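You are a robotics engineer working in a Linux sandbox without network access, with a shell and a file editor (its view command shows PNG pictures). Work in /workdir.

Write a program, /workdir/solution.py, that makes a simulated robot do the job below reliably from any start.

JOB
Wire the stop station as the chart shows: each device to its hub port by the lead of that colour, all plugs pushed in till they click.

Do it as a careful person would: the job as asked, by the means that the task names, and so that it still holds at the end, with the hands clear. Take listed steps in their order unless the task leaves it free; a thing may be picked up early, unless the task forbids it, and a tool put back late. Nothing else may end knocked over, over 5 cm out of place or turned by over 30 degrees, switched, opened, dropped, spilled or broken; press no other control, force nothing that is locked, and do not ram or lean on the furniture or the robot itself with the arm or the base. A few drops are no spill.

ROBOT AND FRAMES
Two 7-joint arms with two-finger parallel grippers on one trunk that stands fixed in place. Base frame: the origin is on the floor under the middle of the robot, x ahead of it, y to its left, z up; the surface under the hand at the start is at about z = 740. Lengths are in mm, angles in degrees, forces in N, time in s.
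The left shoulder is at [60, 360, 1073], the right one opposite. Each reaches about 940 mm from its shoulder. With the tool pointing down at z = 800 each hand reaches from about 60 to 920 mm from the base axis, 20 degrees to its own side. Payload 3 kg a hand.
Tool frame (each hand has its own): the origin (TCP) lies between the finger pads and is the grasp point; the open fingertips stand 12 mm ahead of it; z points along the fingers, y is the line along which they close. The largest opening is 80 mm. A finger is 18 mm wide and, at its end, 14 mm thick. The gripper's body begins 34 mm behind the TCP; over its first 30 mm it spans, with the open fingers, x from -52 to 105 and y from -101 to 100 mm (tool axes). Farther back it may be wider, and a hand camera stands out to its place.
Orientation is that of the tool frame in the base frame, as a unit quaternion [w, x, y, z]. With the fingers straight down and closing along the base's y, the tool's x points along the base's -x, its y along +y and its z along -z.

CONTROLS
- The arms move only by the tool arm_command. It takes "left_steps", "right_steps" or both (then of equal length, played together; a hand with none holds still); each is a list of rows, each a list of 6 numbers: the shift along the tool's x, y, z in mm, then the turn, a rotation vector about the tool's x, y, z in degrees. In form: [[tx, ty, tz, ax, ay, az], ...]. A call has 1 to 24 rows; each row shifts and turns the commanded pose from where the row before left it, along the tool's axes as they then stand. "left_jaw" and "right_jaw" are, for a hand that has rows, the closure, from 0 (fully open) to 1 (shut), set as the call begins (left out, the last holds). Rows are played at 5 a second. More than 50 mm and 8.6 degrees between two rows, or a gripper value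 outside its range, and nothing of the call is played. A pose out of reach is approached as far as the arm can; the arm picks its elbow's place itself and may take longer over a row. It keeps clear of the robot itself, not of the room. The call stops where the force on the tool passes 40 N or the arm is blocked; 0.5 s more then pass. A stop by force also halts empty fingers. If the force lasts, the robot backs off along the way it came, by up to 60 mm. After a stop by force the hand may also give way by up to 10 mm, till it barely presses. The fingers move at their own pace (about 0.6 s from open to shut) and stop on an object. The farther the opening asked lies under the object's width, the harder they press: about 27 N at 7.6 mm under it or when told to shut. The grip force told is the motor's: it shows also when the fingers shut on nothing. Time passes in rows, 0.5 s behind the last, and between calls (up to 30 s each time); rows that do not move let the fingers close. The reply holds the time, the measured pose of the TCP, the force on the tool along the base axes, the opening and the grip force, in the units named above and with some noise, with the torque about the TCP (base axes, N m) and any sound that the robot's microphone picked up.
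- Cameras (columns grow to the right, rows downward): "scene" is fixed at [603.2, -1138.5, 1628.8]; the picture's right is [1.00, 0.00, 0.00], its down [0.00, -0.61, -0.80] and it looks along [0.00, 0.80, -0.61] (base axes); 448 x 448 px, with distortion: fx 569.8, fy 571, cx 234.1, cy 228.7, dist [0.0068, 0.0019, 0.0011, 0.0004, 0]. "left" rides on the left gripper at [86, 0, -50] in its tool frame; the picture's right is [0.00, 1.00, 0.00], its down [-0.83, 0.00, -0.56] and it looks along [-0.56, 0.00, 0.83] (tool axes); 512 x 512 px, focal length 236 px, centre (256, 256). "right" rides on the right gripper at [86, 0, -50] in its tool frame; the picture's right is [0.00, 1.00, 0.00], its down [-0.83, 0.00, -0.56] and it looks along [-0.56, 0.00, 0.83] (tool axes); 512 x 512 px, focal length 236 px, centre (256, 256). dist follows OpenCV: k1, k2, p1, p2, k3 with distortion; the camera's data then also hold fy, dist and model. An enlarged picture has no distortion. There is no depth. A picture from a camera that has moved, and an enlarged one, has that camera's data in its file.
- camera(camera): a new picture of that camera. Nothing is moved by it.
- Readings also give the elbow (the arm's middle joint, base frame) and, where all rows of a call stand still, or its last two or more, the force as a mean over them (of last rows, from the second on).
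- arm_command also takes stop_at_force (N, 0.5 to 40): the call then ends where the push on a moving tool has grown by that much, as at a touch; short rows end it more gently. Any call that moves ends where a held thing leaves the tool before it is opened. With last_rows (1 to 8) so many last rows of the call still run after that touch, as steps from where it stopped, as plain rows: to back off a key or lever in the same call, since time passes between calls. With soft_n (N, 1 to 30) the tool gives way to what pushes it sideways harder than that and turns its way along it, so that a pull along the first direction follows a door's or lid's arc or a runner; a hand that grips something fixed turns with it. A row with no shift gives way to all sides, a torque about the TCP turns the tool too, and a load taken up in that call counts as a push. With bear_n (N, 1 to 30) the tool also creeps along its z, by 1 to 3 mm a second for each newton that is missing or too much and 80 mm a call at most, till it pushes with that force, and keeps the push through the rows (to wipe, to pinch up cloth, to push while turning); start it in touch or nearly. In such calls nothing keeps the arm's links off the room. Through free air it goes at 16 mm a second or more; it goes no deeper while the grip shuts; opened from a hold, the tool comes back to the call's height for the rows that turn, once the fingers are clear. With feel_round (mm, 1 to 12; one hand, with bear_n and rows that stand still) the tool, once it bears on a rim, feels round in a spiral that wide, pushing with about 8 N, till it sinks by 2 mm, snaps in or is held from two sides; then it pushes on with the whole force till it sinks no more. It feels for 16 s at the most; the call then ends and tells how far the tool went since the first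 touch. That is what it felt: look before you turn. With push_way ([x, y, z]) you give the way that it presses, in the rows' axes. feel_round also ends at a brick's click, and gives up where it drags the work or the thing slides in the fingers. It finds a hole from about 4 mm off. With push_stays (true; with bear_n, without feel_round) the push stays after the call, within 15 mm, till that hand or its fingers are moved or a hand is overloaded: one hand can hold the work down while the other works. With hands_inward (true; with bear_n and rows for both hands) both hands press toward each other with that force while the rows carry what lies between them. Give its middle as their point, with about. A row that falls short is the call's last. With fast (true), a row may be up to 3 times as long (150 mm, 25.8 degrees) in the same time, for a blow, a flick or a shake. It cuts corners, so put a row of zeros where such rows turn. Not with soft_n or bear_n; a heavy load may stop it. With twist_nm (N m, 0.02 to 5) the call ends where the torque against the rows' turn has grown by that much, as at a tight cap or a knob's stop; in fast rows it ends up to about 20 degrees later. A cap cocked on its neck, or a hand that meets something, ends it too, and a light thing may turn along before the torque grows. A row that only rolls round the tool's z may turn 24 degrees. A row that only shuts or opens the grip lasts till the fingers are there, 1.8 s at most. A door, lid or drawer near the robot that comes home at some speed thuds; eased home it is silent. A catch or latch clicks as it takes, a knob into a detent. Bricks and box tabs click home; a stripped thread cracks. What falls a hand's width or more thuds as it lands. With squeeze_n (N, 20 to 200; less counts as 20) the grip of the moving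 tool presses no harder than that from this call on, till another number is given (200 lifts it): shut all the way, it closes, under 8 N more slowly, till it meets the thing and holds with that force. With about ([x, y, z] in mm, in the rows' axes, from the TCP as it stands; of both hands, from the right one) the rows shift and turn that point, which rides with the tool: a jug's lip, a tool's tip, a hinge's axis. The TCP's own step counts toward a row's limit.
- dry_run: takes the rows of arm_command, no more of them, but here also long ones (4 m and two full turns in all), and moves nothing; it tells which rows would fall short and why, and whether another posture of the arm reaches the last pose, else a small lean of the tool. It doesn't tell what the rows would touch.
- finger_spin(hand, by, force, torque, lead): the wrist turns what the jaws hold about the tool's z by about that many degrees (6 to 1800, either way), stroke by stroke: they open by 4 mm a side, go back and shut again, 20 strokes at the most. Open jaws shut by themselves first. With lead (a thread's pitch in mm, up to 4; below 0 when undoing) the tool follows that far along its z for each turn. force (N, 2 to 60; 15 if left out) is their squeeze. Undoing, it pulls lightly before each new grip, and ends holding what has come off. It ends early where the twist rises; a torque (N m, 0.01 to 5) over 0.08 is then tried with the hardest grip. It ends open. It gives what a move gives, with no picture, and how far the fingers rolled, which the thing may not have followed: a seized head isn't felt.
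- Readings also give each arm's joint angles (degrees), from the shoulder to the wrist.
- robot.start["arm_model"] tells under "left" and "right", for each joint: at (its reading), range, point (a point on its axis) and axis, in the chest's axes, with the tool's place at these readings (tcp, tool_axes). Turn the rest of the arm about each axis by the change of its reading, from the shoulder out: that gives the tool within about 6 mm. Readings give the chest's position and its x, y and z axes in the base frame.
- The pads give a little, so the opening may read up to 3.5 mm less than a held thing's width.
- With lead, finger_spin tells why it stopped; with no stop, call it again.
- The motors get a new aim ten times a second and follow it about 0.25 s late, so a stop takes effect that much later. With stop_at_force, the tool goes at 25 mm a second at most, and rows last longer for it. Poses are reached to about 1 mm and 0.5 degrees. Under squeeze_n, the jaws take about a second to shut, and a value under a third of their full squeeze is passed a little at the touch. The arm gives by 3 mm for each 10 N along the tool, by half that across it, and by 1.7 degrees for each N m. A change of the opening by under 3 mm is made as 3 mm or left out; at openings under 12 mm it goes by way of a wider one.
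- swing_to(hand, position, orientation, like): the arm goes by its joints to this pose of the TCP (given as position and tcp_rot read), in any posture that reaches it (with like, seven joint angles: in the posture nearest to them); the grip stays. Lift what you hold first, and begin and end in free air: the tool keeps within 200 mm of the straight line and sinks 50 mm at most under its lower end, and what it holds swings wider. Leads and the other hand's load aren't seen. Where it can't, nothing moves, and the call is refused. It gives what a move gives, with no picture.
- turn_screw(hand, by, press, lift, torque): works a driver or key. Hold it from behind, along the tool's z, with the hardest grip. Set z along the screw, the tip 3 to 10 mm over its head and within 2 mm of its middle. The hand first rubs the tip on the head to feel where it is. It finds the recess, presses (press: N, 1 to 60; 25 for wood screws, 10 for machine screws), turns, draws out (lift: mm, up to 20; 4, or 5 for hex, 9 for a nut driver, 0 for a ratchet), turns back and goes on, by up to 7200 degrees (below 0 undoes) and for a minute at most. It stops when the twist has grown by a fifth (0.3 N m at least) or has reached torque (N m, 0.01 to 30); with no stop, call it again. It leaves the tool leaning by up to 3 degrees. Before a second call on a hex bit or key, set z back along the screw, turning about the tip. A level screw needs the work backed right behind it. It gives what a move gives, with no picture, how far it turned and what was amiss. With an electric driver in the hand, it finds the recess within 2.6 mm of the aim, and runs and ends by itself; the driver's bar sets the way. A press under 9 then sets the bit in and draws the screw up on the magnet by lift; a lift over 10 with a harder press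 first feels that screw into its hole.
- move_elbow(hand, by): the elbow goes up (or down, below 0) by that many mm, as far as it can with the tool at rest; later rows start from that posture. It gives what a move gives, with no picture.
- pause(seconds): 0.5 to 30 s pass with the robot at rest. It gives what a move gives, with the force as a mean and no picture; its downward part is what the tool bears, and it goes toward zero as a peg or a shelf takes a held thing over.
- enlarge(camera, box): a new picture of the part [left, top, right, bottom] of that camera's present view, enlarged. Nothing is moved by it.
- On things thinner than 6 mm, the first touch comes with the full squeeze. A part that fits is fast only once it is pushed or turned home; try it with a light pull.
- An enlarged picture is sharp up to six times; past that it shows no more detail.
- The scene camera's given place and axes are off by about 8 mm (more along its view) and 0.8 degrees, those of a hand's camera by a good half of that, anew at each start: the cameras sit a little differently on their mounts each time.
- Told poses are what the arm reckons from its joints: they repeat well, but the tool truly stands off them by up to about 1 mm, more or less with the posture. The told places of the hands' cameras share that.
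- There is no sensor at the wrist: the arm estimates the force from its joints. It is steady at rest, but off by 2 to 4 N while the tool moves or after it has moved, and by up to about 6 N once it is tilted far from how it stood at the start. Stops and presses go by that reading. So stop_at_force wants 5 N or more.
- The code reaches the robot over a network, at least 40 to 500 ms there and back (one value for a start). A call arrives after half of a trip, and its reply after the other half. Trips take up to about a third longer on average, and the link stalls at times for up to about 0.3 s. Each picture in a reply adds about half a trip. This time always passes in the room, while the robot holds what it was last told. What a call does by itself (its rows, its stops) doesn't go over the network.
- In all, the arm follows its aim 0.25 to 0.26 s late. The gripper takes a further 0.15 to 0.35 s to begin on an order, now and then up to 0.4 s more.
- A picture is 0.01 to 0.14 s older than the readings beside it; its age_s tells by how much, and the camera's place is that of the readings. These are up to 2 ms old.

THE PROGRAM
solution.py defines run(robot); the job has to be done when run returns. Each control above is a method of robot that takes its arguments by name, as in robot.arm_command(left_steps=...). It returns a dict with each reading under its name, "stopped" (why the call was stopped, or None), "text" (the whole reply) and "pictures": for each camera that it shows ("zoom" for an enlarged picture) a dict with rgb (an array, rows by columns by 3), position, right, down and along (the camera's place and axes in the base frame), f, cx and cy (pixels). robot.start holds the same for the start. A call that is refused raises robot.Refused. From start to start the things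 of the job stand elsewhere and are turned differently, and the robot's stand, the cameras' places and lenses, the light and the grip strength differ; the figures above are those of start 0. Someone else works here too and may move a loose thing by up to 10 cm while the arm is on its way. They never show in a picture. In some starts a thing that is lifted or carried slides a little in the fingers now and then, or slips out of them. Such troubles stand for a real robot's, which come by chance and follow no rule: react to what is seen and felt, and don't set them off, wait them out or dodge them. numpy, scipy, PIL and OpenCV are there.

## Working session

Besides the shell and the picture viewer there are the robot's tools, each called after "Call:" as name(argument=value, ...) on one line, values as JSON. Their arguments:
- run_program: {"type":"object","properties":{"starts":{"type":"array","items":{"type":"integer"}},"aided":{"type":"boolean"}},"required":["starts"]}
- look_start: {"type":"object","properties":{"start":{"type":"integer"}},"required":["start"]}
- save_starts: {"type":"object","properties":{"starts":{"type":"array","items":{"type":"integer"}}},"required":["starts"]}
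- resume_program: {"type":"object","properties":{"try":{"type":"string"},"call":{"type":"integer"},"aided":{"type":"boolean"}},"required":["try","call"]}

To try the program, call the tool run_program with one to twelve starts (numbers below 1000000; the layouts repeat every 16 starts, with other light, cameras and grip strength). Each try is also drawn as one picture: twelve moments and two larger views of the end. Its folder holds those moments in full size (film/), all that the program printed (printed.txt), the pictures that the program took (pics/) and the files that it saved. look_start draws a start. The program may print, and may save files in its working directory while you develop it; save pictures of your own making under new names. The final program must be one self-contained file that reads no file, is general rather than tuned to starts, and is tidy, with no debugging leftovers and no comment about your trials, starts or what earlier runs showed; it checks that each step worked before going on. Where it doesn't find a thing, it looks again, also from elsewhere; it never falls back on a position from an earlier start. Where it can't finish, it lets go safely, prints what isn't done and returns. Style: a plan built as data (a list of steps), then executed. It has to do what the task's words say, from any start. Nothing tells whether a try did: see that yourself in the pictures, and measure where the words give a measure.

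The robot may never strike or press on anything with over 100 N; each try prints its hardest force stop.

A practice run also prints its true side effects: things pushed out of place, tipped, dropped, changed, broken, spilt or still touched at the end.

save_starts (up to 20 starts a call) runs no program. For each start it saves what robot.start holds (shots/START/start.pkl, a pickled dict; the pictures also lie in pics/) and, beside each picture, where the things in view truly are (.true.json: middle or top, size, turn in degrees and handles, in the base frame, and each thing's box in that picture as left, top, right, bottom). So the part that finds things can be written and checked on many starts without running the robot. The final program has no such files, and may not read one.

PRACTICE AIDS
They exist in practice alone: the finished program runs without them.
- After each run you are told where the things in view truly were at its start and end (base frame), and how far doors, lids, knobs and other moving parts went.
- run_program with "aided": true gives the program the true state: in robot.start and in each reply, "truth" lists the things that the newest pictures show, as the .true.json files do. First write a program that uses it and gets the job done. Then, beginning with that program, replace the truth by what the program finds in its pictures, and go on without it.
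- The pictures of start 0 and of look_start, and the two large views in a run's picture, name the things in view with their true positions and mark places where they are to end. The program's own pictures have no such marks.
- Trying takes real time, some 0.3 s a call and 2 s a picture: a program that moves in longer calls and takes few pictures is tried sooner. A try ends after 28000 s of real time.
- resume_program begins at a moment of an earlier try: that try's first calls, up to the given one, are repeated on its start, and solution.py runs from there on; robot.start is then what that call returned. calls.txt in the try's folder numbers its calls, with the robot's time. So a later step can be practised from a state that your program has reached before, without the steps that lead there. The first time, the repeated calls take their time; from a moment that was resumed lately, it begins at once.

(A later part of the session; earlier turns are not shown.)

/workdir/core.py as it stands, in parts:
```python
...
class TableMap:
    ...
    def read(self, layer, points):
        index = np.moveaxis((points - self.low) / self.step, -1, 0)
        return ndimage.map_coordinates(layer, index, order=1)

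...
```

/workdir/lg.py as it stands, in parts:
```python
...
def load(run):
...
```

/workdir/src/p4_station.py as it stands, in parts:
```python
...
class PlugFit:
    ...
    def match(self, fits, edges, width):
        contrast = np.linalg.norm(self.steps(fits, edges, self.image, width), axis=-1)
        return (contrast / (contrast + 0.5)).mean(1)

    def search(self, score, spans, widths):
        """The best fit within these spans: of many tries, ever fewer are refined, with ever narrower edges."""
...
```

Call:
run_program(starts=[48,49,50,51,52,53,54,55,57,59,60,62], aided=true)

```text
start 48: the program ran to its end; ended at 789 s after 285 calls; force stops 0; side effects: none; picture: runs/033_start48/film.png
truly, at the start (base frame, mm): yellow lead middle [609.0, -226.0, 743.0]; yellow plug middle [724.0, -191.0, 747.0], turned -86.0 degrees; yellow plug middle [728.0, -242.0, 747.0], turned -86.0 degrees; green lead middle [442.0, 309.0, 743.0]; green plug middle [555.0, 351.0, 747.0], turned -82.0 degrees; green plug middle [562.0, 300.0, 747.0], turned -82.0 degrees; red lead middle [630.0, -397.0, 743.0]; red plug middle [748.0, -374.0, 747.0], turned -91.0 degrees; red plug middle [747.0, -426.0, 747.0], turned -91.0 degrees; blue lead middle [528.0, -24.0, 743.0]; blue plug middle [607.0, 67.0, 747.0], turned -54.0 degrees; blue plug middle [638.0, 25.0, 747.0], turned -53.0 degrees; white lead middle [607.0, 101.0, 743.0]; white plug middle [708.0, 101.0, 747.0], turned -79.0 degrees; white plug middle [718.0, 49.0, 747.0], turned -79.0 degrees
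truly, at the end (base frame, mm): yellow lead middle [634.0, 158.0, 769.0]; yellow plug middle [727.0, 275.0, 785.0], turned -89.0 degrees; yellow plug middle [727.0, 75.0, 785.0], turned 89.0 degrees; green lead middle [626.0, 109.0, 762.0]; green plug middle [727.0, 200.0, 785.0], turned -90.0 degrees; green plug middle [726.0, -5.0, 785.0], turned 92.0 degrees; red lead middle [632.0, -12.0, 768.0]; red plug middle [727.0, 115.0, 785.0], turned 90.0 degrees; red plug middle [727.0, -130.0, 785.0], turned -91.0 degrees; blue lead middle [631.0, -83.0, 766.0]; blue plug middle [726.0, -205.0, 785.0], turned -91.0 degrees; blue plug middle [726.0, 35.0, 784.0], turned 92.0 degrees; white lead middle [639.0, -160.0, 776.0]; white plug middle [726.0, -280.0, 785.0], turned -91.0 degrees; white plug middle [726.0, -45.0, 785.0], turned 88.0 degrees; wiring chart middle [1062.0, 119.0, 873.0], turned -73.0 degrees
All leads are plugged in as the chart shows.

start 49: the program ran to its end; ended at 650 s after 277 calls; force stops 0; side effects: none; picture: runs/033_start49/film.png
truly, at the start (base frame, mm): yellow lead middle [452.0, -189.0, 743.0]; yellow plug middle [544.0, -111.0, 747.0], turned -62.0 degrees; yellow plug middle [569.0, -157.0, 747.0], turned -62.0 degrees; green lead middle [598.0, 397.0, 743.0]; green plug middle [716.0, 373.0, 747.0], turned -114.0 degrees; green plug middle [695.0, 325.0, 747.0], turned -114.0 degrees; red lead middle [576.0, -282.0, 743.0]; red plug middle [688.0, -237.0, 747.0], turned -81.0 degrees; red plug middle [697.0, -289.0, 747.0], turned -81.0 degrees; blue lead middle [510.0, 27.0, 743.0]; blue plug middle [620.0, 77.0, 747.0], turned -78.0 degrees; blue plug middle [630.0, 26.0, 747.0], turned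 -78.0 degrees; white lead middle [597.0, 246.0, 743.0]; white plug middle [716.0, 265.0, 747.0], turned -93.0 degrees; white plug middle [713.0, 213.0, 747.0], turned -93.0 degrees
truly, at the end (base frame, mm): yellow lead middle [622.0, 178.0, 768.0]; yellow plug middle [726.0, 75.0, 785.0], turned -91.0 degrees; yellow plug middle [726.0, 275.0, 786.0], turned 89.0 degrees; green lead middle [623.0, 102.0, 770.0]; green plug middle [727.0, 200.0, 785.0], turned -90.0 degrees; green plug middle [726.0, -5.0, 785.0], turned 93.0 degrees; red lead middle [633.0, -13.0, 765.0]; red plug middle [727.0, 115.0, 785.0], turned 89.0 degrees; red plug middle [726.0, -130.0, 785.0], turned -91.0 degrees; blue lead middle [632.0, -89.0, 765.0]; blue plug middle [727.0, 35.0, 785.0], turned 89.0 degrees; blue plug middle [726.0, -205.0, 785.0], turned -91.0 degrees; white lead middle [629.0, -159.0, 767.0]; white plug middle [727.0, -45.0, 785.0], turned -90.0 degrees; white plug middle [726.0, -280.0, 786.0], turned 94.0 degrees; wiring chart middle [1054.0, -118.0, 873.0], turned -81.0 degrees
All leads are plugged in as the chart shows.

start 50: the program ran to its end; ended at 889 s after 368 calls; force stops 0; side effects: none; picture: runs/033_start50/film.png
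truly, at the start (base frame, mm): yellow lead middle [516.0, 15.0, 747.0]; yellow plug middle [640.0, 13.0, 748.0], turned -103.0 degrees; yellow plug middle [620.0, -42.0, 750.0], turned -104.0 degrees; green lead middle [472.0, 472.0, 743.0]; green plug middle [593.0, 475.0, 747.0], turned -101.0 degrees; green plug middle [583.0, 424.0, 747.0], turned -101.0 degrees; red lead middle [609.0, -75.0, 743.0]; red plug middle [723.0, -116.0, 747.0], turned -125.0 degrees; red plug middle [693.0, -158.0, 747.0], turned -125.0 degrees; blue lead middle [542.0, 40.0, 743.0]; blue plug middle [625.0, 127.0, 747.0], turned -59.0 degrees; blue plug middle [655.0, 83.0, 747.0], turned -55.0 degrees; white lead middle [610.0, 318.0, 743.0]; white plug middle [696.0, 402.0, 747.0], turned -58.0 degrees; white plug middle [724.0, 358.0, 747.0], turned -58.0 degrees
truly, at the end (base frame, mm): yellow lead middle [623.0, 280.0, 765.0]; yellow plug middle [727.0, 375.0, 785.0], turned -90.0 degrees; yellow plug middle [727.0, 175.0, 785.0], turned 90.0 degrees; green lead middle [623.0, 194.0, 790.0]; green plug middle [727.0, 95.0, 785.0], turned 90.0 degrees; green plug middle [727.0, 300.0, 785.0], turned -90.0 degrees; red lead middle [630.0, 91.0, 781.0]; red plug middle [727.0, -30.0, 785.0], turned 89.0 degrees; red plug middle [727.0, 215.0, 785.0], turned -90.0 degrees; blue lead middle [671.0, 26.0, 772.0]; blue plug middle [726.0, -105.0, 785.0], turned -91.0 degrees; blue plug middle [726.0, 135.0, 786.0], turned 91.0 degrees; white lead middle [645.0, -81.0, 785.0]; white plug middle [727.0, 55.0, 785.0], turned 90.0 degrees; white plug middle [726.0, -180.0, 785.0], turned -90.0 degrees; wiring chart middle [1039.0, 198.0, 873.0], turned -108.0 degrees
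Trouble: stopped in row 16 (right hand): the held thing left the tool; the commanded pose is now the measured one.
Trouble: a white plug sits badly in the fingers.
Trouble: stopped in row 15 (left hand): the force on the tool changed by as much as was asked; the commanded pose now lies on the row's line, as far along as the tool got.
All leads are plugged in as the chart shows.

start 51: the program ran to its end; ended at 695 s after 320 calls; force stops 0; side effects: none; picture: runs/033_start51/film.png
truly, at the start (base frame, mm): yellow lead middle [568.0, -183.0, 743.0]; yellow plug middle [673.0, -125.0, 747.0], turned -74.0 degrees; yellow plug middle [688.0, -174.0, 747.0], turned -74.0 degrees; green lead middle [475.0, 270.0, 743.0]; green plug middle [595.0, 285.0, 747.0], turned -95.0 degrees; green plug middle [591.0, 233.0, 747.0], turned -95.0 degrees; red lead middle [576.0, -320.0, 743.0]; red plug middle [671.0, -246.0, 747.0], turned -65.0 degrees; red plug middle [693.0, -293.0, 747.0], turned -65.0 degrees; blue lead middle [599.0, -28.0, 743.0]; blue plug middle [708.0, 22.0, 747.0], turned -78.0 degrees; blue plug middle [719.0, -29.0, 747.0], turned -78.0 degrees; white lead middle [602.0, 136.0, 743.0]; white plug middle [722.0, 124.0, 747.0], turned -108.0 degrees; white plug middle [706.0, 75.0, 747.0], turned -108.0 degrees
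truly, at the end (base frame, mm): yellow lead middle [633.0, 106.0, 765.0]; yellow plug middle [727.0, 25.0, 785.0], turned -91.0 degrees; yellow plug middle [727.0, 225.0, 785.0], turned 91.0 degrees; green lead middle [626.0, 58.0, 763.0]; green plug middle [727.0, 150.0, 785.0], turned -90.0 degrees; green plug middle [726.0, -55.0, 785.0], turned 90.0 degrees; red lead middle [632.0, -54.0, 770.0]; red plug middle [726.0, -180.0, 785.0], turned -90.0 degrees; red plug middle [726.0, 65.0, 786.0], turned 91.0 degrees; blue lead middle [632.0, -134.0, 767.0]; blue plug middle [727.0, -255.0, 785.0], turned -90.0 degrees; blue plug middle [726.0, -15.0, 785.0], turned 91.0 degrees; white lead middle [629.0, -215.0, 783.0]; white plug middle [726.0, -330.0, 785.0], turned 90.0 degrees; white plug middle [726.0, -95.0, 786.0], turned -90.0 degrees
All leads are plugged in as the chart shows.

start 52: the program ran to its end; ended at 760 s after 331 calls; force stops 0; side effects: none; picture: runs/033_start52/film.png
truly, at the start (base frame, mm): yellow lead middle [501.0, -167.0, 743.0]; yellow plug middle [620.0, -188.0, 747.0], turned -112.0 degrees; yellow plug middle [600.0, -236.0, 747.0], turned -112.0 degrees; green lead middle [566.0, 315.0, 743.0]; green plug middle [650.0, 399.0, 747.0], turned -58.0 degrees; green plug middle [680.0, 358.0, 747.0], turned -58.0 degrees; red lead middle [487.0, -253.0, 743.0]; red plug middle [601.0, -292.0, 747.0], turned -122.0 degrees; red plug middle [574.0, -337.0, 747.0], turned -122.0 degrees; blue lead middle [591.0, -3.0, 743.0]; blue plug middle [711.0, 11.0, 747.0], turned -96.0 degrees; blue plug middle [705.0, -41.0, 747.0], turned -96.0 degrees; white lead middle [516.0, 254.0, 747.0]; white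 plug middle [625.0, 210.0, 747.0], turned 72.0 degrees; white plug middle [593.0, 172.0, 748.0], turned 37.0 degrees
truly, at the end (base frame, mm): yellow lead middle [640.0, 158.0, 777.0]; yellow plug middle [727.0, 275.0, 785.0], turned -90.0 degrees; yellow plug middle [727.0, 75.0, 785.0], turned 90.0 degrees; green lead middle [626.0, 104.0, 762.0]; green plug middle [727.0, 200.0, 785.0], turned -89.0 degrees; green plug middle [726.0, -5.0, 786.0], turned 94.0 degrees; red lead middle [632.0, -11.0, 770.0]; red plug middle [727.0, 115.0, 785.0], turned 89.0 degrees; red plug middle [726.0, -130.0, 785.0], turned -91.0 degrees; blue lead middle [633.0, -87.0, 765.0]; blue plug middle [726.0, -205.0, 785.0], turned 90.0 degrees; blue plug middle [727.0, 35.0, 785.0], turned -90.0 degrees; white lead middle [629.0, -165.0, 779.0]; white plug middle [727.0, -45.0, 785.0], turned 90.0 degrees; white plug middle [727.0, -280.0, 785.0], turned -90.0 degrees; wiring chart middle [1019.0, 88.0, 873.0], turned -103.0 degrees
Trouble: stopped in row 13 (right hand): the held thing left the tool; the commanded pose is now the measured one.
All leads are plugged in as the chart shows.

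start 53: the program ran to its end; ended at 783 s after 292 calls; force stops 0; side effects: none; picture: runs/033_start53/film.png
truly, at the start (base frame, mm): yellow lead middle [471.0, -118.0, 743.0]; yellow plug middle [591.0, -127.0, 747.0], turned -107.0 degrees; yellow plug middle [576.0, -177.0, 747.0], turned -107.0 degrees; green lead middle [453.0, 253.0, 743.0]; green plug middle [573.0, 264.0, 747.0], turned -97.0 degrees; green plug middle [567.0, 213.0, 747.0], turned -97.0 degrees; red lead middle [568.0, -248.0, 743.0]; red plug middle [680.0, -291.0, 747.0], turned -123.0 degrees; red plug middle [652.0, -334.0, 747.0], turned -123.0 degrees; blue lead middle [513.0, 33.0, 743.0]; blue plug middle [621.0, -20.0, 747.0], turned -129.0 degrees; blue plug middle [588.0, -60.0, 747.0], turned -129.0 degrees; white lead middle [502.0, 135.0, 743.0]; white plug middle [620.0, 158.0, 747.0], turned -91.0 degrees; white plug middle [619.0, 106.0, 747.0], turned -91.0 degrees
truly, at the end (base frame, mm): yellow lead middle [623.0, 132.0, 765.0]; yellow plug middle [727.0, 225.0, 785.0], turned -90.0 degrees; yellow plug middle [726.0, 25.0, 786.0], turned 92.0 degrees; green lead middle [625.0, 53.0, 763.0]; green plug middle [727.0, 150.0, 785.0], turned -89.0 degrees; green plug middle [726.0, -55.0, 785.0], turned 91.0 degrees; red lead middle [633.0, -55.0, 772.0]; red plug middle [727.0, 65.0, 785.0], turned -88.0 degrees; red plug middle [726.0, -180.0, 785.0], turned 89.0 degrees; blue lead middle [632.0, -138.0, 774.0]; blue plug middle [726.0, -255.0, 785.0], turned 90.0 degrees; blue plug middle [727.0, -15.0, 785.0], turned -90.0 degrees; white lead middle [629.0, -215.0, 782.0]; white plug middle [726.0, -330.0, 784.0], turned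 87.0 degrees; white plug middle [726.0, -95.0, 785.0], turned -89.0 degrees; wiring chart middle [998.0, -99.0, 873.0], turned -75.0 degrees
All leads are plugged in as the chart shows.

start 54: the program ran to its end; ended at 749 s after 312 calls; force stops 0; side effects: none; picture: runs/033_start54/film.png
truly, at the start (base frame, mm): yellow lead middle [487.0, -214.0, 743.0]; yellow plug middle [605.0, -190.0, 747.0], turned -91.0 degrees; yellow plug middle [604.0, -242.0, 747.0], turned -91.0 degrees; green lead middle [620.0, 398.0, 743.0]; green plug middle [740.0, 379.0, 747.0], turned -111.0 degrees; green plug middle [721.0, 331.0, 747.0], turned -111.0 degrees; red lead middle [596.0, -331.0, 743.0]; red plug middle [714.0, -305.0, 747.0], turned -90.0 degrees; red plug middle [714.0, -357.0, 747.0], turned -90.0 degrees; blue lead middle [601.0, 19.0, 743.0]; blue plug middle [721.0, 16.0, 747.0], turned -104.0 degrees; blue plug middle [709.0, -34.0, 747.0], turned -104.0 degrees; white lead middle [560.0, 181.0, 743.0]; white plug middle [679.0, 166.0, 747.0], turned -110.0 degrees; white plug middle [662.0, 117.0, 747.0], turned -110.0 degrees
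truly, at the end (base frame, mm): yellow lead middle [633.0, 158.0, 767.0]; yellow plug middle [727.0, 274.0, 785.0], turned -89.0 degrees; yellow plug middle [726.0, 75.0, 785.0], turned 90.0 degrees; green lead middle [625.0, 108.0, 764.0]; green plug middle [726.0, 200.0, 785.0], turned -89.0 degrees; green plug middle [727.0, -5.0, 785.0], turned 91.0 degrees; red lead middle [632.0, -7.0, 770.0]; red plug middle [727.0, 115.0, 785.0], turned -90.0 degrees; red plug middle [726.0, -130.0, 785.0], turned 91.0 degrees; blue lead middle [632.0, -87.0, 764.0]; blue plug middle [726.0, -205.0, 785.0], turned 90.0 degrees; blue plug middle [726.0, 34.0, 785.0], turned -89.0 degrees; white lead middle [632.0, -166.0, 765.0]; white plug middle [726.0, -280.0, 785.0], turned 89.0 degrees; white plug middle [727.0, -45.0, 785.0], turned -90.0 degrees; wiring chart middle [1016.0, -31.0, 873.0], turned -73.0 degrees
All leads are plugged in as the chart shows.

start 55: the program ran to its end; ended at 704 s after 324 calls; force stops 0; side effects: none; picture: runs/033_start55/film.png
truly, at the start (base frame, mm): yellow lead middle [490.0, -97.0, 743.0]; yellow plug middle [610.0, -86.0, 747.0], turned -97.0 degrees; yellow plug middle [603.0, -137.0, 747.0], turned -97.0 degrees; green lead middle [502.0, 263.0, 743.0]; green plug middle [601.0, 333.0, 747.0], turned -67.0 degrees; green plug middle [619.0, 286.0, 748.0], turned -65.0 degrees; red lead middle [550.0, -347.0, 743.0]; red plug middle [671.0, -349.0, 747.0], turned -103.0 degrees; red plug middle [659.0, -399.0, 747.0], turned -103.0 degrees; blue lead middle [578.0, 131.0, 743.0]; blue plug middle [695.0, 103.0, 747.0], turned -116.0 degrees; blue plug middle [672.0, 56.0, 747.0], turned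 -116.0 degrees; white lead middle [603.0, 220.0, 744.0]; white plug middle [722.0, 208.0, 747.0], turned -109.0 degrees; white plug middle [707.0, 158.0, 747.0], turned -109.0 degrees
truly, at the end (base frame, mm): yellow lead middle [640.0, 160.0, 778.0]; yellow plug middle [726.0, 275.0, 786.0], turned -87.0 degrees; yellow plug middle [727.0, 75.0, 785.0], turned 90.0 degrees; green lead middle [625.0, 104.0, 763.0]; green plug middle [727.0, 200.0, 785.0], turned -90.0 degrees; green plug middle [727.0, -5.0, 785.0], turned 92.0 degrees; red lead middle [632.0, -11.0, 768.0]; red plug middle [727.0, 115.0, 785.0], turned 90.0 degrees; red plug middle [726.0, -130.0, 785.0], turned -90.0 degrees; blue lead middle [632.0, -88.0, 764.0]; blue plug middle [727.0, -205.0, 785.0], turned 89.0 degrees; blue plug middle [726.0, 34.0, 785.0], turned -89.0 degrees; white lead middle [632.0, -165.0, 766.0]; white plug middle [726.0, -280.0, 785.0], turned 89.0 degrees; white plug middle [726.0, -46.0, 786.0], turned -91.0 degrees
All leads are plugged in as the chart shows.

start 57: the program ran to its end; ended at 654 s after 280 calls; force stops 0; side effects: none; picture: runs/033_start57/film.png
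truly, at the start (base frame, mm): yellow lead middle [622.0, -119.0, 743.0]; yellow plug middle [729.0, -62.0, 747.0], turned -74.0 degrees; yellow plug middle [743.0, -112.0, 747.0], turned -74.0 degrees; green lead middle [474.0, 316.0, 743.0]; green plug middle [578.0, 378.0, 747.0], turned -72.0 degrees; green plug middle [594.0, 328.0, 747.0], turned -72.0 degrees; red lead middle [628.0, -366.0, 743.0]; red plug middle [715.0, -282.0, 747.0], turned -58.0 degrees; red plug middle [742.0, -326.0, 747.0], turned -58.0 degrees; blue lead middle [545.0, 102.0, 743.0]; blue plug middle [654.0, 153.0, 747.0], turned -78.0 degrees; blue plug middle [665.0, 103.0, 747.0], turned -78.0 degrees; white lead middle [552.0, 210.0, 743.0]; white plug middle [668.0, 243.0, 747.0], turned -86.0 degrees; white plug middle [671.0, 192.0, 747.0], turned -86.0 degrees
truly, at the end (base frame, mm): yellow lead middle [672.0, 228.0, 767.0]; yellow plug middle [777.0, 125.0, 785.0], turned -90.0 degrees; yellow plug middle [777.0, 325.0, 785.0], turned 90.0 degrees; green lead middle [673.0, 150.0, 771.0]; green plug middle [777.0, 250.0, 785.0], turned -90.0 degrees; green plug middle [777.0, 45.0, 785.0], turned 91.0 degrees; red lead middle [682.0, 44.0, 773.0]; red plug middle [776.0, -80.0, 785.0], turned -91.0 degrees; red plug middle [776.0, 165.0, 785.0], turned 90.0 degrees; blue lead middle [681.0, -39.0, 765.0]; blue plug middle [776.0, 85.0, 785.0], turned 88.0 degrees; blue plug middle [776.0, -155.0, 785.0], turned -91.0 degrees; white lead middle [683.0, -117.0, 766.0]; white plug middle [777.0, 5.0, 785.0], turned 90.0 degrees; white plug middle [776.0, -230.0, 785.0], turned -92.0 degrees; wiring chart middle [1080.0, 114.0, 873.0], turned -109.0 degrees
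All leads are plugged in as the chart shows.

start 59: the program ran to its end; ended at 763 s after 345 calls; force stops 0; side effects: none; picture: runs/033_start59/film.png
truly, at the start (base frame, mm): yellow lead middle [528.0, -32.0, 743.0]; yellow plug middle [641.0, -74.0, 747.0], turned -123.0 degrees; yellow plug middle [613.0, -117.0, 747.0], turned -123.0 degrees; green lead middle [688.0, 422.0, 743.0]; green plug middle [809.0, 417.0, 747.0], turned -104.0 degrees; green plug middle [796.0, 367.0, 747.0], turned -104.0 degrees; red lead middle [650.0, -295.0, 743.0]; red plug middle [747.0, -224.0, 747.0], turned -66.0 degrees; red plug middle [768.0, -271.0, 747.0], turned -66.0 degrees; blue lead middle [617.0, 94.0, 743.0]; blue plug middle [731.0, 134.0, 747.0], turned -83.0 degrees; blue plug middle [737.0, 82.0, 747.0], turned -83.0 degrees; white lead middle [556.0, 284.0, 743.0]; white plug middle [670.0, 244.0, 747.0], turned -122.0 degrees; white plug middle [642.0, 200.0, 747.0], turned -122.0 degrees
truly, at the end (base frame, mm): yellow lead middle [675.0, 164.0, 766.0]; yellow plug middle [777.0, 275.0, 785.0], turned 90.0 degrees; yellow plug middle [777.0, 75.0, 785.0], turned -91.0 degrees; green lead middle [690.0, 74.0, 774.0]; green plug middle [777.0, -5.0, 785.0], turned 89.0 degrees; green plug middle [777.0, 200.0, 785.0], turned -90.0 degrees; red lead middle [686.0, -3.0, 764.0]; red plug middle [777.0, 115.0, 785.0], turned -89.0 degrees; red plug middle [777.0, -130.0, 785.0], turned 89.0 degrees; blue lead middle [682.0, -82.0, 765.0]; blue plug middle [777.0, 35.0, 785.0], turned -89.0 degrees; blue plug middle [777.0, -205.0, 785.0], turned 91.0 degrees; white lead middle [678.0, -165.0, 792.0]; white plug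 middle [777.0, -280.0, 785.0], turned 90.0 degrees; white plug middle [777.0, -45.0, 785.0], turned -89.0 degrees; wiring chart middle [1103.0, -70.0, 873.0], turned -72.0 degrees
All leads are plugged in as the chart shows.

start 60: the program ran to its end; ended at 742 s after 344 calls; force stops 0; side effects: none; picture: runs/033_start60/film.png
truly, at the start (base frame, mm): yellow lead middle [575.0, -60.0, 745.0]; yellow plug middle [692.0, -91.0, 747.0], turned -117.0 degrees; yellow plug middle [668.0, -137.0, 747.0], turned -117.0 degrees; green lead middle [586.0, 333.0, 743.0]; green plug middle [684.0, 402.0, 747.0], turned -67.0 degrees; green plug middle [704.0, 354.0, 747.0], turned -67.0 degrees; red lead middle [647.0, -334.0, 743.0]; red plug middle [746.0, -266.0, 747.0], turned -68.0 degrees; red plug middle [766.0, -315.0, 747.0], turned -68.0 degrees; blue lead middle [658.0, -33.0, 743.0]; blue plug middle [748.0, 46.0, 747.0], turned -62.0 degrees; blue plug middle [774.0, 1.0, 747.0], turned -61.0 degrees; white lead middle [622.0, 236.0, 743.0]; white plug middle [739.0, 262.0, 747.0], turned -90.0 degrees; white plug middle [739.0, 210.0, 747.0], turned -90.0 degrees
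truly, at the end (base frame, mm): yellow lead middle [673.0, 170.0, 767.0]; yellow plug middle [777.0, 75.0, 785.0], turned 90.0 degrees; yellow plug middle [777.0, 275.0, 785.0], turned -90.0 degrees; green lead middle [673.0, 101.0, 767.0]; green plug middle [777.0, 200.0, 785.0], turned -89.0 degrees; green plug middle [777.0, -5.0, 785.0], turned 91.0 degrees; red lead middle [683.0, -12.0, 767.0]; red plug middle [777.0, 115.0, 785.0], turned 88.0 degrees; red plug middle [776.0, -130.0, 786.0], turned -91.0 degrees; blue lead middle [685.0, -80.0, 764.0]; blue plug middle [777.0, -205.0, 785.0], turned -90.0 degrees; blue plug middle [777.0, 35.0, 785.0], turned 90.0 degrees; white lead middle [693.0, -159.0, 773.0]; white plug middle [777.0, -45.0, 785.0], turned 90.0 degrees; white plug middle [776.0, -280.0, 785.0], turned -91.0 degrees
Trouble: the white lead was missed.
All leads are plugged in as the chart shows.

start 62: the program ran to its end; ended at 736 s after 302 calls; force stops 0; side effects: none; picture: runs/033_start62/film.png
truly, at the start (base frame, mm): yellow lead middle [504.0, -206.0, 743.0]; yellow plug middle [616.0, -161.0, 747.0], turned -81.0 degrees; yellow plug middle [625.0, -213.0, 747.0], turned -81.0 degrees; green lead middle [474.0, 165.0, 743.0]; green plug middle [583.0, 217.0, 747.0], turned -77.0 degrees; green plug middle [595.0, 166.0, 747.0], turned -77.0 degrees; red lead middle [661.0, -498.0, 743.0]; red plug middle [762.0, -431.0, 747.0], turned -69.0 degrees; red plug middle [780.0, -480.0, 747.0], turned -69.0 degrees; blue lead middle [562.0, 8.0, 743.0]; blue plug middle [683.0, 7.0, 747.0], turned -103.0 degrees; blue plug middle [671.0, -43.0, 747.0], turned -103.0 degrees; white lead middle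 [560.0, 125.0, 743.0]; white plug middle [674.0, 172.0, 747.0], turned -89.0 degrees; white plug middle [675.0, 120.0, 747.0], turned -89.0 degrees
truly, at the end (base frame, mm): yellow lead middle [677.0, 80.0, 767.0]; yellow plug middle [776.0, 174.0, 786.0], turned -88.0 degrees; yellow plug middle [777.0, -25.0, 785.0], turned 91.0 degrees; green lead middle [674.0, 3.0, 765.0]; green plug middle [776.0, 100.0, 785.0], turned -89.0 degrees; green plug middle [777.0, -105.0, 785.0], turned 90.0 degrees; red lead middle [682.0, -112.0, 768.0]; red plug middle [776.0, 15.0, 785.0], turned 88.0 degrees; red plug middle [777.0, -230.0, 785.0], turned -90.0 degrees; blue lead middle [681.0, -181.0, 766.0]; blue plug middle [776.0, -66.0, 785.0], turned -89.0 degrees; blue plug middle [776.0, -305.0, 785.0], turned 90.0 degrees; white lead middle [679.0, -265.0, 766.0]; white plug middle [777.0, -145.0, 785.0], turned -90.0 degrees; white plug middle [776.0, -380.0, 785.0], turned 103.0 degrees; wiring chart middle [1056.0, -201.0, 873.0], turned -85.0 degrees
All leads are plugged in as the chart shows.
```

```bash
cd /workdir; python3 sm.py 033; cat runs/033_start62/printed.txt | tail -5; ls runs/033_start62
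```

```text
start48 (0) OK 
    30:white-Tr(0.4) * * 76:blue-Tr(0.0) * * 131:green-Tl(0.0) * * 179:red-Tr(1.2) * * 225:yellow-Cr(90) * *
start49 (1) OK 
    30:blue-Tr(0.1) * * 80:red-Tr(1.3) * * 126:white-Tl(2.7) * * 180:yellow-Tr(0.0) * * 225:green-Tl(0.9) * *
start50 (2) OK 
    30:yellow-Tl(0.1) * * 74:red-Tl(1.4) * * 120:blue-Cr(50) [left 164] [left 164] 
    !166 carry_to_rail stopped in row 16 (right hand): the held thing left the tool; the commanded pose is now the measured one
    [left 166] * * 208:green-Tl(0.1) * * 254:white-Cl(140) [thud 282] 
    !303 plug_into_device a white plug sits badly in the fingers 
    
    !324 carry_to_rail stopped in row 15 (left hand): the force on the tool changed by as much as was asked; the commanded pose
    * *
start51 (3) OK 
    30:blue-Tr(0.1) * * 81:white-Tl(0.9) * * 138:green-Tl(0.0) * * 188:yellow-Cr(100) * * 258:red-Cr(60) * *
start52 (4) OK 
    30:blue-Tl(0.1) [left 51] [left 51] 
    !53 carry_to_rail stopped in row 13 (right hand): the held thing left the tool; the commanded pose is now the measured one
    [left 53] * * 104:white-Tl(0.0) * * 150:green-Tl(0.1) * * 202:red-Tr(0.5) * * 252:yellow-Cr(30) * *
start53 (5) OK 
    30:blue-Tl(0.0) * * 79:white-Tl(0.1) * * 125:green-Tl(0.0) * * 178:yellow-Tl(0.7) * * 229:red-Cr(40) * *
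start54 (6) OK 
    30:blue-Tl(0.4) * * 75:white-Cl(40) * * 138:green-Tl(0.7) * * 184:yellow-Cr(30) * * 251:red-Cr(60) * *
start55 (7) OK 
    30:blue-Tl(0.0) * * 79:red-Tr(0.0) * * 126:white-Cl(50) * * 197:green-Tl(0.2) * * 243:yellow-Cr(30) * *
start57 (9) OK 
    30:yellow-Tr(0.0) * * 76:blue-Tr(0.1) * * 120:red-Tr(0.1) * * 167:green-Tl(0.1) * * 216:white-Cl(50) * *
start59 (11) OK 
    30:blue-Tl(0.1) * * 76:red-Cr(30) * * 150:white-Tl(0.1) * * 197:green-Cl(50) * * 271:yellow-Cl(60) * *
start60 (12) OK 
    30:yellow-Tl(0.1) * * 80:blue-Cr(30) * * 161:red-Tr(1.0) * * 208:green-Tl(0.1) * * 259:white-Cl(60) 
    !280 catch_plug the white lead was missed 
    * *
start62 (14) OK 
    30:blue-Tl(0.1) * * 76:white-Tl(0.1) * * 123:green-Tl(0.1) * * 170:red-Tr(0.6) * * 237:yellow-Cr(30) * *
All leads are plugged in as the chart shows.
calls.txt
film
film.png
log.pkl
pics
printed.txt
solution.py
trace.txt
```

View /workdir/runs/033_start62/film.png

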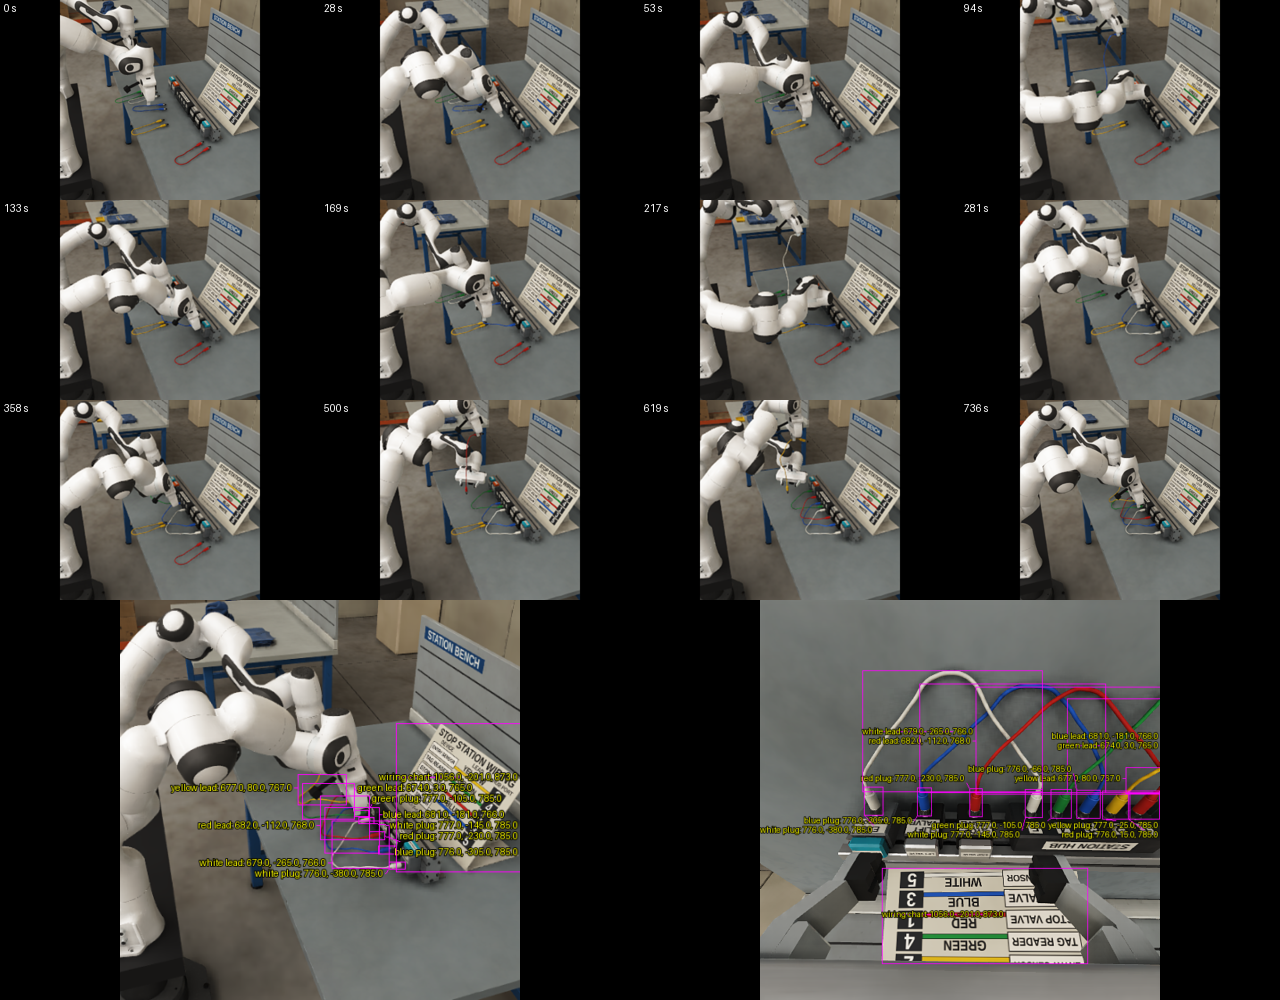

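```bash
cd /workdir && cat > st.py <<'E'
import sys,glob,re,numpy as np
np.set_printoptions(precision=1,suppress=True,linewidth=200)
pushes=[];looks=[];errs={};caught=[]
for d in sorted(glob.glob('runs/%s_start*'%sys.argv[1])):
    L=open(d+'/trace.txt').read().split('\n'); step='';n=0;k=0;lasth=None;c='0'
    for i,l in enumerate(L):
        m=re.match(r'(\d+) ',l)
        if m: c=m.group(1)
        if l.startswith('  # ') and l[4] not in ' [' and not l[4].isdigit():
            if step.startswith('plug_into'):
                pushes.append(n)
                if n>1: print(d[-2:],c,'pushes',n)
            if step=='catch_plug' and k:
                looks.append(k)
                if lasth:
                    errs.setdefault(lasth[0],[]).append(lasth[1])
                    if abs(lasth[1]).max()>3.5: print(d[-2:],c,lasth)
            step=l.split()[1];n=0;k=0;lasth=None
        if re.match(r'  # \[',l) and step.startswith('plug_into'): n+=1
        if ' FIT ' in l: k+=1
        m=re.search(r'HANG \w+ (\w+) .* err \[(.*)\] (\S+)',l)
        if m: lasth=(m.group(1),np.array([*map(float,m.group(2).split()),float(m.group(3))]))
print('pushes',np.bincount(pushes),'looks',np.bincount(looks))
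for c,e in errs.items(): print(c,len(e),np.mean(e,0),np.std(e,0))
E
python3 st.py 033; awk '$1==262,$1==281' runs/033_start60/trace.txt | cut -c1-170;  awk '$1==274,$1==326' runs/033_start50/trace.txt | grep -v FIT | cut -c1-150
```

```text
48 123 pushes 3
50 296 ('white', array([-1.3, -2.4, -3.7,  1. ]))
60 340 pushes 2
pushes [  1 118   1   1] looks [ 0  0  0  0 36 12 13  9  5  4  1  2  0  1  1]
white 20 [ 0.2 -0.3  0.4 -0.2] [0.6 0.8 1.4 0.9]
blue 16 [ 0.2  0.   1.2 -0.4] [1.  0.9 0.7 1. ]
green 13 [-0.1 -0.3  0.6 -0.8] [0.7 0.6 0.7 0.8]
red 16 [ 0.3  0.3  0.9 -1.1] [0.9 1.  1.1 0.9]
yellow 19 [ 0.3 -0.1  1.3 -0.9] [1.  1.2 1.1 1. ]
262 t 548.4 l [648.8, 260.6, 770.2] F [0.7, -0.8, -0.3] w 20.0   
263 t 550.5 l [647.7, 259.6, 754.2] F [1.0, -0.4, 0.4] w 20.0   
264 t 551.7 l [648.3, 260.4, 753.7] F [1.0, -0.1, 1.4] w 3.2   
  # hoist
265 t 556.9 l [643.3, 260.8, 1140.9] F [1.4, -0.1, 1.0] w 3.2   
266 t 561.9 l [625.7, 0.3, 1189.9] F [1.7, 1.1, -0.6] w 3.2   
  # catch_plug
267 t 565.6 r [644.7, -111.5, 883.6] F [-1.3, 2.6, -0.4] w 79.9   
269 t 575.0 r [612.9, -58.9, 884.8] F [-0.1, 2.3, -1.1] w 79.9   
270 enlarge right
  #  FIT (array([580.8,  -1.2, 883.5]), array([ 0.,  0., -1.])) 94.49252379435407 73.01277
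  #  HANG right white [ 0. -3.  8.] 2 err [1.8 1.8 0.5] 1
272 enlarge right
  #  FIT (array([581.9,   0.6, 883.8]), array([ 0. ,  0.1, -1. ])) 97.12511757827812 74.22097
  #  HANG right white [4. 0. 8.] 3 err [-1.1  0.6  0.8] 1
273 t 580.9 r [608.1, -47.0, 891.6] F [-1.4, 0.8, -1.1] w 79.9   
274 enlarge right
  #  FIT (array([593.4,  -7.5, 884.4]), array([ 0.1,  0. , -1. ])) 95.06999845948096 72.36508
  #  HANG right white [11.6 -5.7 -0.7] 4 err [ 0.4 -1.5  1.4] 0
276 enlarge right
  #  FIT (array([592.7,  -7.4, 885. ]), array([ 0.1,  0. , -1. ])) 95.74471460800982 73.26934
  #  HANG right white [10.6 -5.7 -0.7] 4 err [ 0.7 -1.4  2. ] 0
277 t 587.4 r [597.0, -13.8, 894.3] F [0.2, 2.3, -1.2] w 79.9   
278 t 589.0 r [597.1, -14.2, 894.3] F [0.7, 2.6, -1.5] w 0.0   
279 camera left
280 camera right
  # TROUBLE catch_plug the white lead was missed 
  # keep_one_hold
281 t 590.4 r [597.1, -14.2, 894.3] F [0.9, 2.7, -1.5] w 25.9   
274 enlarge right
  #  HANG right white [-0.8  0.7 -1.2] 3 err [ 0.9 -0.8  2.1] 0
276 enlarge right
  #  HANG right white [-0.8  0.7 -1.2] 3 err [ 0.7 -0.4  1.9] 0
277 t 651.0 r [572.0, -8.0, 879.2] F [-2.2, 1.9, -0.3] w 79.7   
278 t 652.7 r [572.1, -8.0, 879.2] F [-2.3, 2.1, -0.3] w 13.6  held [10.5 -0.3 -9.1] tilt 1  
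  # put_cord_down
279 t 657.0 l [573.3, 176.8, 844.7] F [-0.7, 0.9, -0.1] w 3.0   
280 t 658.3 l [573.2, 176.5, 844.6] F [-1.0, 1.4, -0.6] w 26.1   
281 t 659.9 l [573.0, 176.9, 914.9] F [-2.1, 0.8, -1.3] w 26.1   
282 t 663.6 l [483.9, 419.2, 1000.1] F [0.7, 1.2, -0.3] w 26.1   thud
  # hoist
283 t 668.5 r [585.9, -34.0, 1199.7] F [-2.0, 3.9, 1.0] w 13.4  held [10.1 -0.2 -9. ] tilt 20  
284 t 672.7 r [595.9, 0.2, 1248.7] F [1.4, -0.3, -1.8] w 13.4  held [10.1 -0.2 -7.7] tilt 112  
  # catch_plug
285 t 676.6 l [593.5, 112.1, 883.0] F [-2.0, 4.0, -4.5] w 80.0   
287 t 686.2 l [563.6, 57.8, 884.0] F [-3.1, 4.5, -2.0] w 80.0   
288 enlarge left
  #  HANG left white [ 39.7  19.  -26. ] 9 err [-0.5 -0.1  0.4] 0
290 enlarge left
  #  HANG left white [ 39.7  19.  -26. ] 9 err [-0.6 -0.3 -0.2] 0
291 t 693.1 l [594.1, 64.2, 859.4] F [-1.5, 4.7, -1.9] w 80.0   
292 enlarge left
  #  HANG left white [ 0.6  0.2 -0.1] 9 err [-1.5 -2.5 -3.9] 1
294 enlarge left
  #  HANG left white [ 0.6  0.2 -0.1] 9 err [-1.3 -2.4 -3.7] 1
295 t 700.3 l [571.3, 22.1, 854.6] F [-0.2, 4.3, -3.9] w 80.0   
296 t 702.2 l [571.2, 22.1, 854.7] F [-0.3, 4.3, -3.8] w 13.8  held [ 5.2  0.4 -4.5] tilt 6  
  # carry_to_rail
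297 t 718.5 l [651.5, 99.7, 855.9] F [-2.9, 0.4, 0.4] w 13.8  held [ 4.5  0.3 -4.9] tilt 88  
297 t 718.5 r [659.3, -167.7, 915.9] F [1.1, 0.4, -0.5] w 13.4  held [10.6 -0.3 -9. ] tilt 112  
298 t 722.5 l [673.7, 79.2, 837.8] F [-2.2, 1.2, -0.4] w 13.8  held [ 5.3 -0.2 -4.8] tilt 88  
298 t 722.5 r [685.8, -181.5, 837.9] F [1.0, -0.1, -0.9] w 13.4  held [11.2  0.5 -8. ] tilt 112  
299 enlarge left
  #  HOLD [ 5.2  0.2 -4.9 -1.5  0.1] 68.11778
  # plug_into_device
300 t 724.8 r [685.6, -181.6, 801.4] F [0.1, 1.3, 0.1] w 13.4  held [10.4 -0.4 -8.4] tilt 112  
301 enlarge right
  #  HOLD [ 9.3 -0.3 -8.5 20.6  0.8] 68.72391
302 camera left
303 camera right
  # TROUBLE plug_into_device a white plug sits badly in the fingers 
  # keep_one_hold
304 t 728.0 r [661.0, -181.2, 801.7] F [3.4, 0.0, 0.5] w 13.4  held [10.   0.2 -8.7] tilt 112  
305 t 729.2 r [661.0, -181.1, 801.7] F [3.5, 0.0, 0.5] w 25.4   
306 t 730.7 r [636.1, -181.4, 867.7] F [1.6, 0.6, -1.7] w 25.4   
307 t 733.2 r [485.0, -420.1, 1000.0] F [0.5, 1.3, 0.0] w 25.4   
  # pull_out
  # start_afresh
  # clear_hands
  # choose_lead
  # take_lead
  # hoist
308 t 738.5 l [594.9, 80.6, 1199.4] F [-1.6, 0.8, -1.8] w 13.8  held [ 5.1 -0.6 -4.4] tilt 88  
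309 t 741.5 l [573.1, -52.6, 1248.7] F [-1.7, 2.5, -3.0] w 13.8  held [ 4.5  0.  -4.7] tilt 88  
  # catch_plug
310 t 745.4 r [593.7, -111.0, 883.7] F [-2.8, 3.2, -0.2] w 80.0   
312 t 755.0 r [563.5, -58.9, 884.3] F [-2.7, 2.9, 0.5] w 80.0   
313 enlarge right
  #  HANG right white [-23.3  -2.   12. ] 35 err [-0.3  0.5  0.5] -1
315 enlarge right
  #  HANG right white [-23.3  -2.   12. ] 35 err [-0.2  0.5  0.7] -1
316 t 762.0 r [532.1, -46.8, 897.2] F [-4.4, 2.8, -1.8] w 80.0   
317 enlarge right
  #  HANG right white [ 0.2 -0.5 -0.6] 35 err [ 0.7 -0.1  1.9] -2
319 enlarge right
  #  HANG right white [ 0.2 -0.5 -0.6] 35 err [0.6 0.2 1.4] -2
320 t 769.3 r [509.7, -8.1, 898.5] F [-2.8, 3.5, -1.2] w 80.0   
321 t 771.0 r [510.0, -8.3, 898.5] F [-2.6, 3.4, -1.1] w 13.6  held [17.1 -0.4 -6.3] tilt 11  
  # put_cord_down
  # hoist
  # catch_plug
  # carry_to_rail
322 t 780.9 l [593.9, 100.9, 1097.4] F [-4.4, -3.5, -1.6] w 13.9  held [ 4.2 -0.3 -5.4] tilt 105 stopped in row 15 (left hand): the force on the tool 
322 t 780.9 r [590.6, -111.7, 914.2] F [2.8, 7.2, 2.6] w 13.6  held [17.3 -0.5 -6.8] tilt 84 stopped in row 15 (left hand): the force on the tool chan
323 camera left
324 camera right
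  # TROUBLE carry_to_rail stopped in row 15 (left hand): the force on the tool changed by as much as was asked; the commanded pose now lies on the row
  # keep_one_hold
325 t 783.3 r [590.3, -110.3, 915.2] F [0.9, -0.1, 1.0] w 25.6   
326 t 784.8 r [577.0, -123.1, 981.4] F [0.8, -0.5, 1.0] w 25.6   
```

```bash
cd /workdir && python3 - <<'E'
import pickle,glob,numpy as np
np.set_printoptions(precision=0,suppress=True,linewidth=200)
Q={'left':[],'right':[]}
for d in glob.glob('runs/033_start*')[:8]:
    for l in pickle.load(open(d+'/log.pkl','rb')):
        if 'hang' in l: Q[l['hand']].append(l['state'][l['hand']+'_joint angles'])
for h in Q: print(h,np.min(Q[h],0),np.median(Q[h],0),np.max(Q[h],0))
S=pickle.load(open('shots/0/start.pkl','rb')); print(S['arm_model']['left']['range'])
E
awk '$1==108,$1==124' runs/033_start48/trace.txt | cut -c1-170;awk '$1==330,$1==341' runs/033_start60/trace.txt | cut -c1-170; grep -h "HANG" runs/033_start*/trace.txt | awk -F']' '{split($2,a," "); print int(a[1]/5)*5}' | sort -n | uniq -c
```

```text
left [-49.  68.  64.  96. -13.  53.  64.] [-42.  81.  72. 101.  -8.  59.  78.] [-37.  87.  74. 113.  12.  66.  84.]
right [-49.  64.  62.  93. -13.  50.  64.] [-46.  79.  71. 110.  -6.  56.  78.] [-37.  84.  74. 117.  12.  64.  84.]
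[[-164.0, 164.0], [-99.0, 99.0], [-164.0, 164.0], [6.0, 174.0], [-164.0, 164.0], [-33.0, 179.0], [-209.0, 119.0]]
108 t 289.0 l [684.3, 36.2, 801.3] F [-0.4, 0.9, -0.3] w 13.6  held [  9.7  -0.3 -11.3] tilt 90  
109 enlarge left
  #  HOLD [ 9.1  0.  -9.5  2.5 -0.1] 71.230064
110 t 292.1 l [700.5, 35.1, 795.2] F [-0.9, 1.3, -0.4] w 13.6  held [ 10.   -0.  -11.8] tilt 87  
111 t 298.8 l [716.2, 34.3, 797.8] F [-0.2, 1.1, -1.5] w 13.6  held [  9.7   0.4 -11.1] tilt 88 stopped in row 4 (left hand): it sank and bears again, or is held from two
  # [16.2 -1.1  3. ]
112 t 300.9 l [691.0, 34.7, 798.0] F [1.6, 1.1, 0.0] w 13.6  held [  9.9   0.  -11.2] tilt 88  
113 t 302.1 l [684.7, 35.0, 802.2] F [2.2, 2.0, -0.4] w 13.6  held [  9.8   0.  -10.7] tilt 90  
114 enlarge left
  #  HOLD [ 7.7  0.2 -9.8  1.2  0.3] 71.04197
115 t 305.6 l [700.6, 35.2, 794.3] F [-1.2, 1.4, 0.4] w 13.6  held [  9.5  -0.2 -11.1] tilt 97  
116 t 310.3 l [711.5, 34.3, 793.4] F [-1.2, 2.0, -1.4] w 13.6  held [  8.9  -0.5 -10.9] tilt 94 stopped in row 4 (left hand): it sank and bears again, or is held from two
  # [11.3 -0.9 -0.8]
117 t 312.4 l [686.4, 34.2, 792.9] F [0.9, 2.2, 0.0] w 13.6  held [  9.   -0.4 -11.4] tilt 94  
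118 t 313.5 l [685.3, 34.7, 801.4] F [-0.4, 2.2, -0.9] w 13.6  held [  9.9   0.3 -11.2] tilt 96  
119 enlarge left
  #  HOLD [  9.1  -0.  -10.8   0.5   0.6] 72.40283
120 t 316.7 l [698.9, 35.9, 796.2] F [-1.0, 2.2, -0.1] w 13.6  held [  9.4   0.2 -10.8] tilt 95  
121 t 325.2 l [718.0, 35.2, 795.0] F [-2.8, 1.9, 0.2] w 13.6  held [  8.3  -0.1 -10.8] tilt 92 stopped in row 4 (left hand): it sank and bears again, or is held from two 
  # [19.1 -0.3 -0.2]
122 t 327.2 l [718.1, 35.3, 795.0] F [-0.5, 1.8, -1.3] w 26.5   
123 t 329.1 l [696.5, 35.2, 860.8] F [1.0, 0.9, -1.8] w 26.5   
  # inspect
124 t 330.4 l [696.8, 35.6, 890.0] F [1.2, -0.5, -0.5] w 26.5   
330 t 717.9 l [733.7, -46.4, 799.6] F [-1.6, -0.8, 0.8] w 13.8  held [ 9.3  0.3 -9.6] tilt 90  
331 enlarge left
  #  HOLD [ 8.9  0.2 -8.2  2.6  0. ] 68.460976
332 t 720.1 l [750.0, -44.8, 793.7] F [-0.8, -1.3, 1.2] w 13.8  held [ 8.4 -0.2 -9.3] tilt 88  
333 t 725.6 l [766.4, -45.8, 796.2] F [-1.9, 0.1, -0.8] w 13.8  held [ 9.3 -0.4 -9.6] tilt 87 stopped in row 4 (left hand): it sank and bears again, or is held from two s
  # [16.9 -0.4  2.8]
334 t 727.2 l [742.1, -45.2, 796.1] F [-0.4, -0.7, 0.1] w 13.8  held [ 9.6  0.  -9.4] tilt 87  
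335 t 727.9 l [734.0, -46.2, 800.6] F [-0.2, -0.2, 0.9] w 13.8  held [ 9.5  0.2 -9.1] tilt 88  
336 enlarge left
  #  HOLD [ 9.1  0.4 -9.1  0.7  0.2] 70.16508
337 t 730.0 l [748.5, -45.4, 793.3] F [-0.5, -0.5, 0.5] w 13.8  held [ 9.8  0.5 -9.1] tilt 95  
338 t 735.6 l [767.2, -45.4, 794.0] F [-0.4, -2.0, 1.9] w 13.8  held [ 9.6  0.3 -9.2] tilt 91 stopped in row 4 (left hand): it sank and bears again, or is held from two s
  # [18.9  0.2  0.9]
339 t 736.7 l [767.9, -45.6, 792.9] F [-0.2, -1.7, 0.3] w 25.7   
340 t 738.1 l [742.1, -45.6, 859.3] F [-0.5, -0.4, 0.8] w 25.7   
  # inspect
341 t 739.0 l [742.7, -46.0, 889.4] F [-0.6, -1.0, 1.1] w 25.7   
    282 0
    101 5
     49 10
     30 15
     10 20
      4 25
      4 35
```

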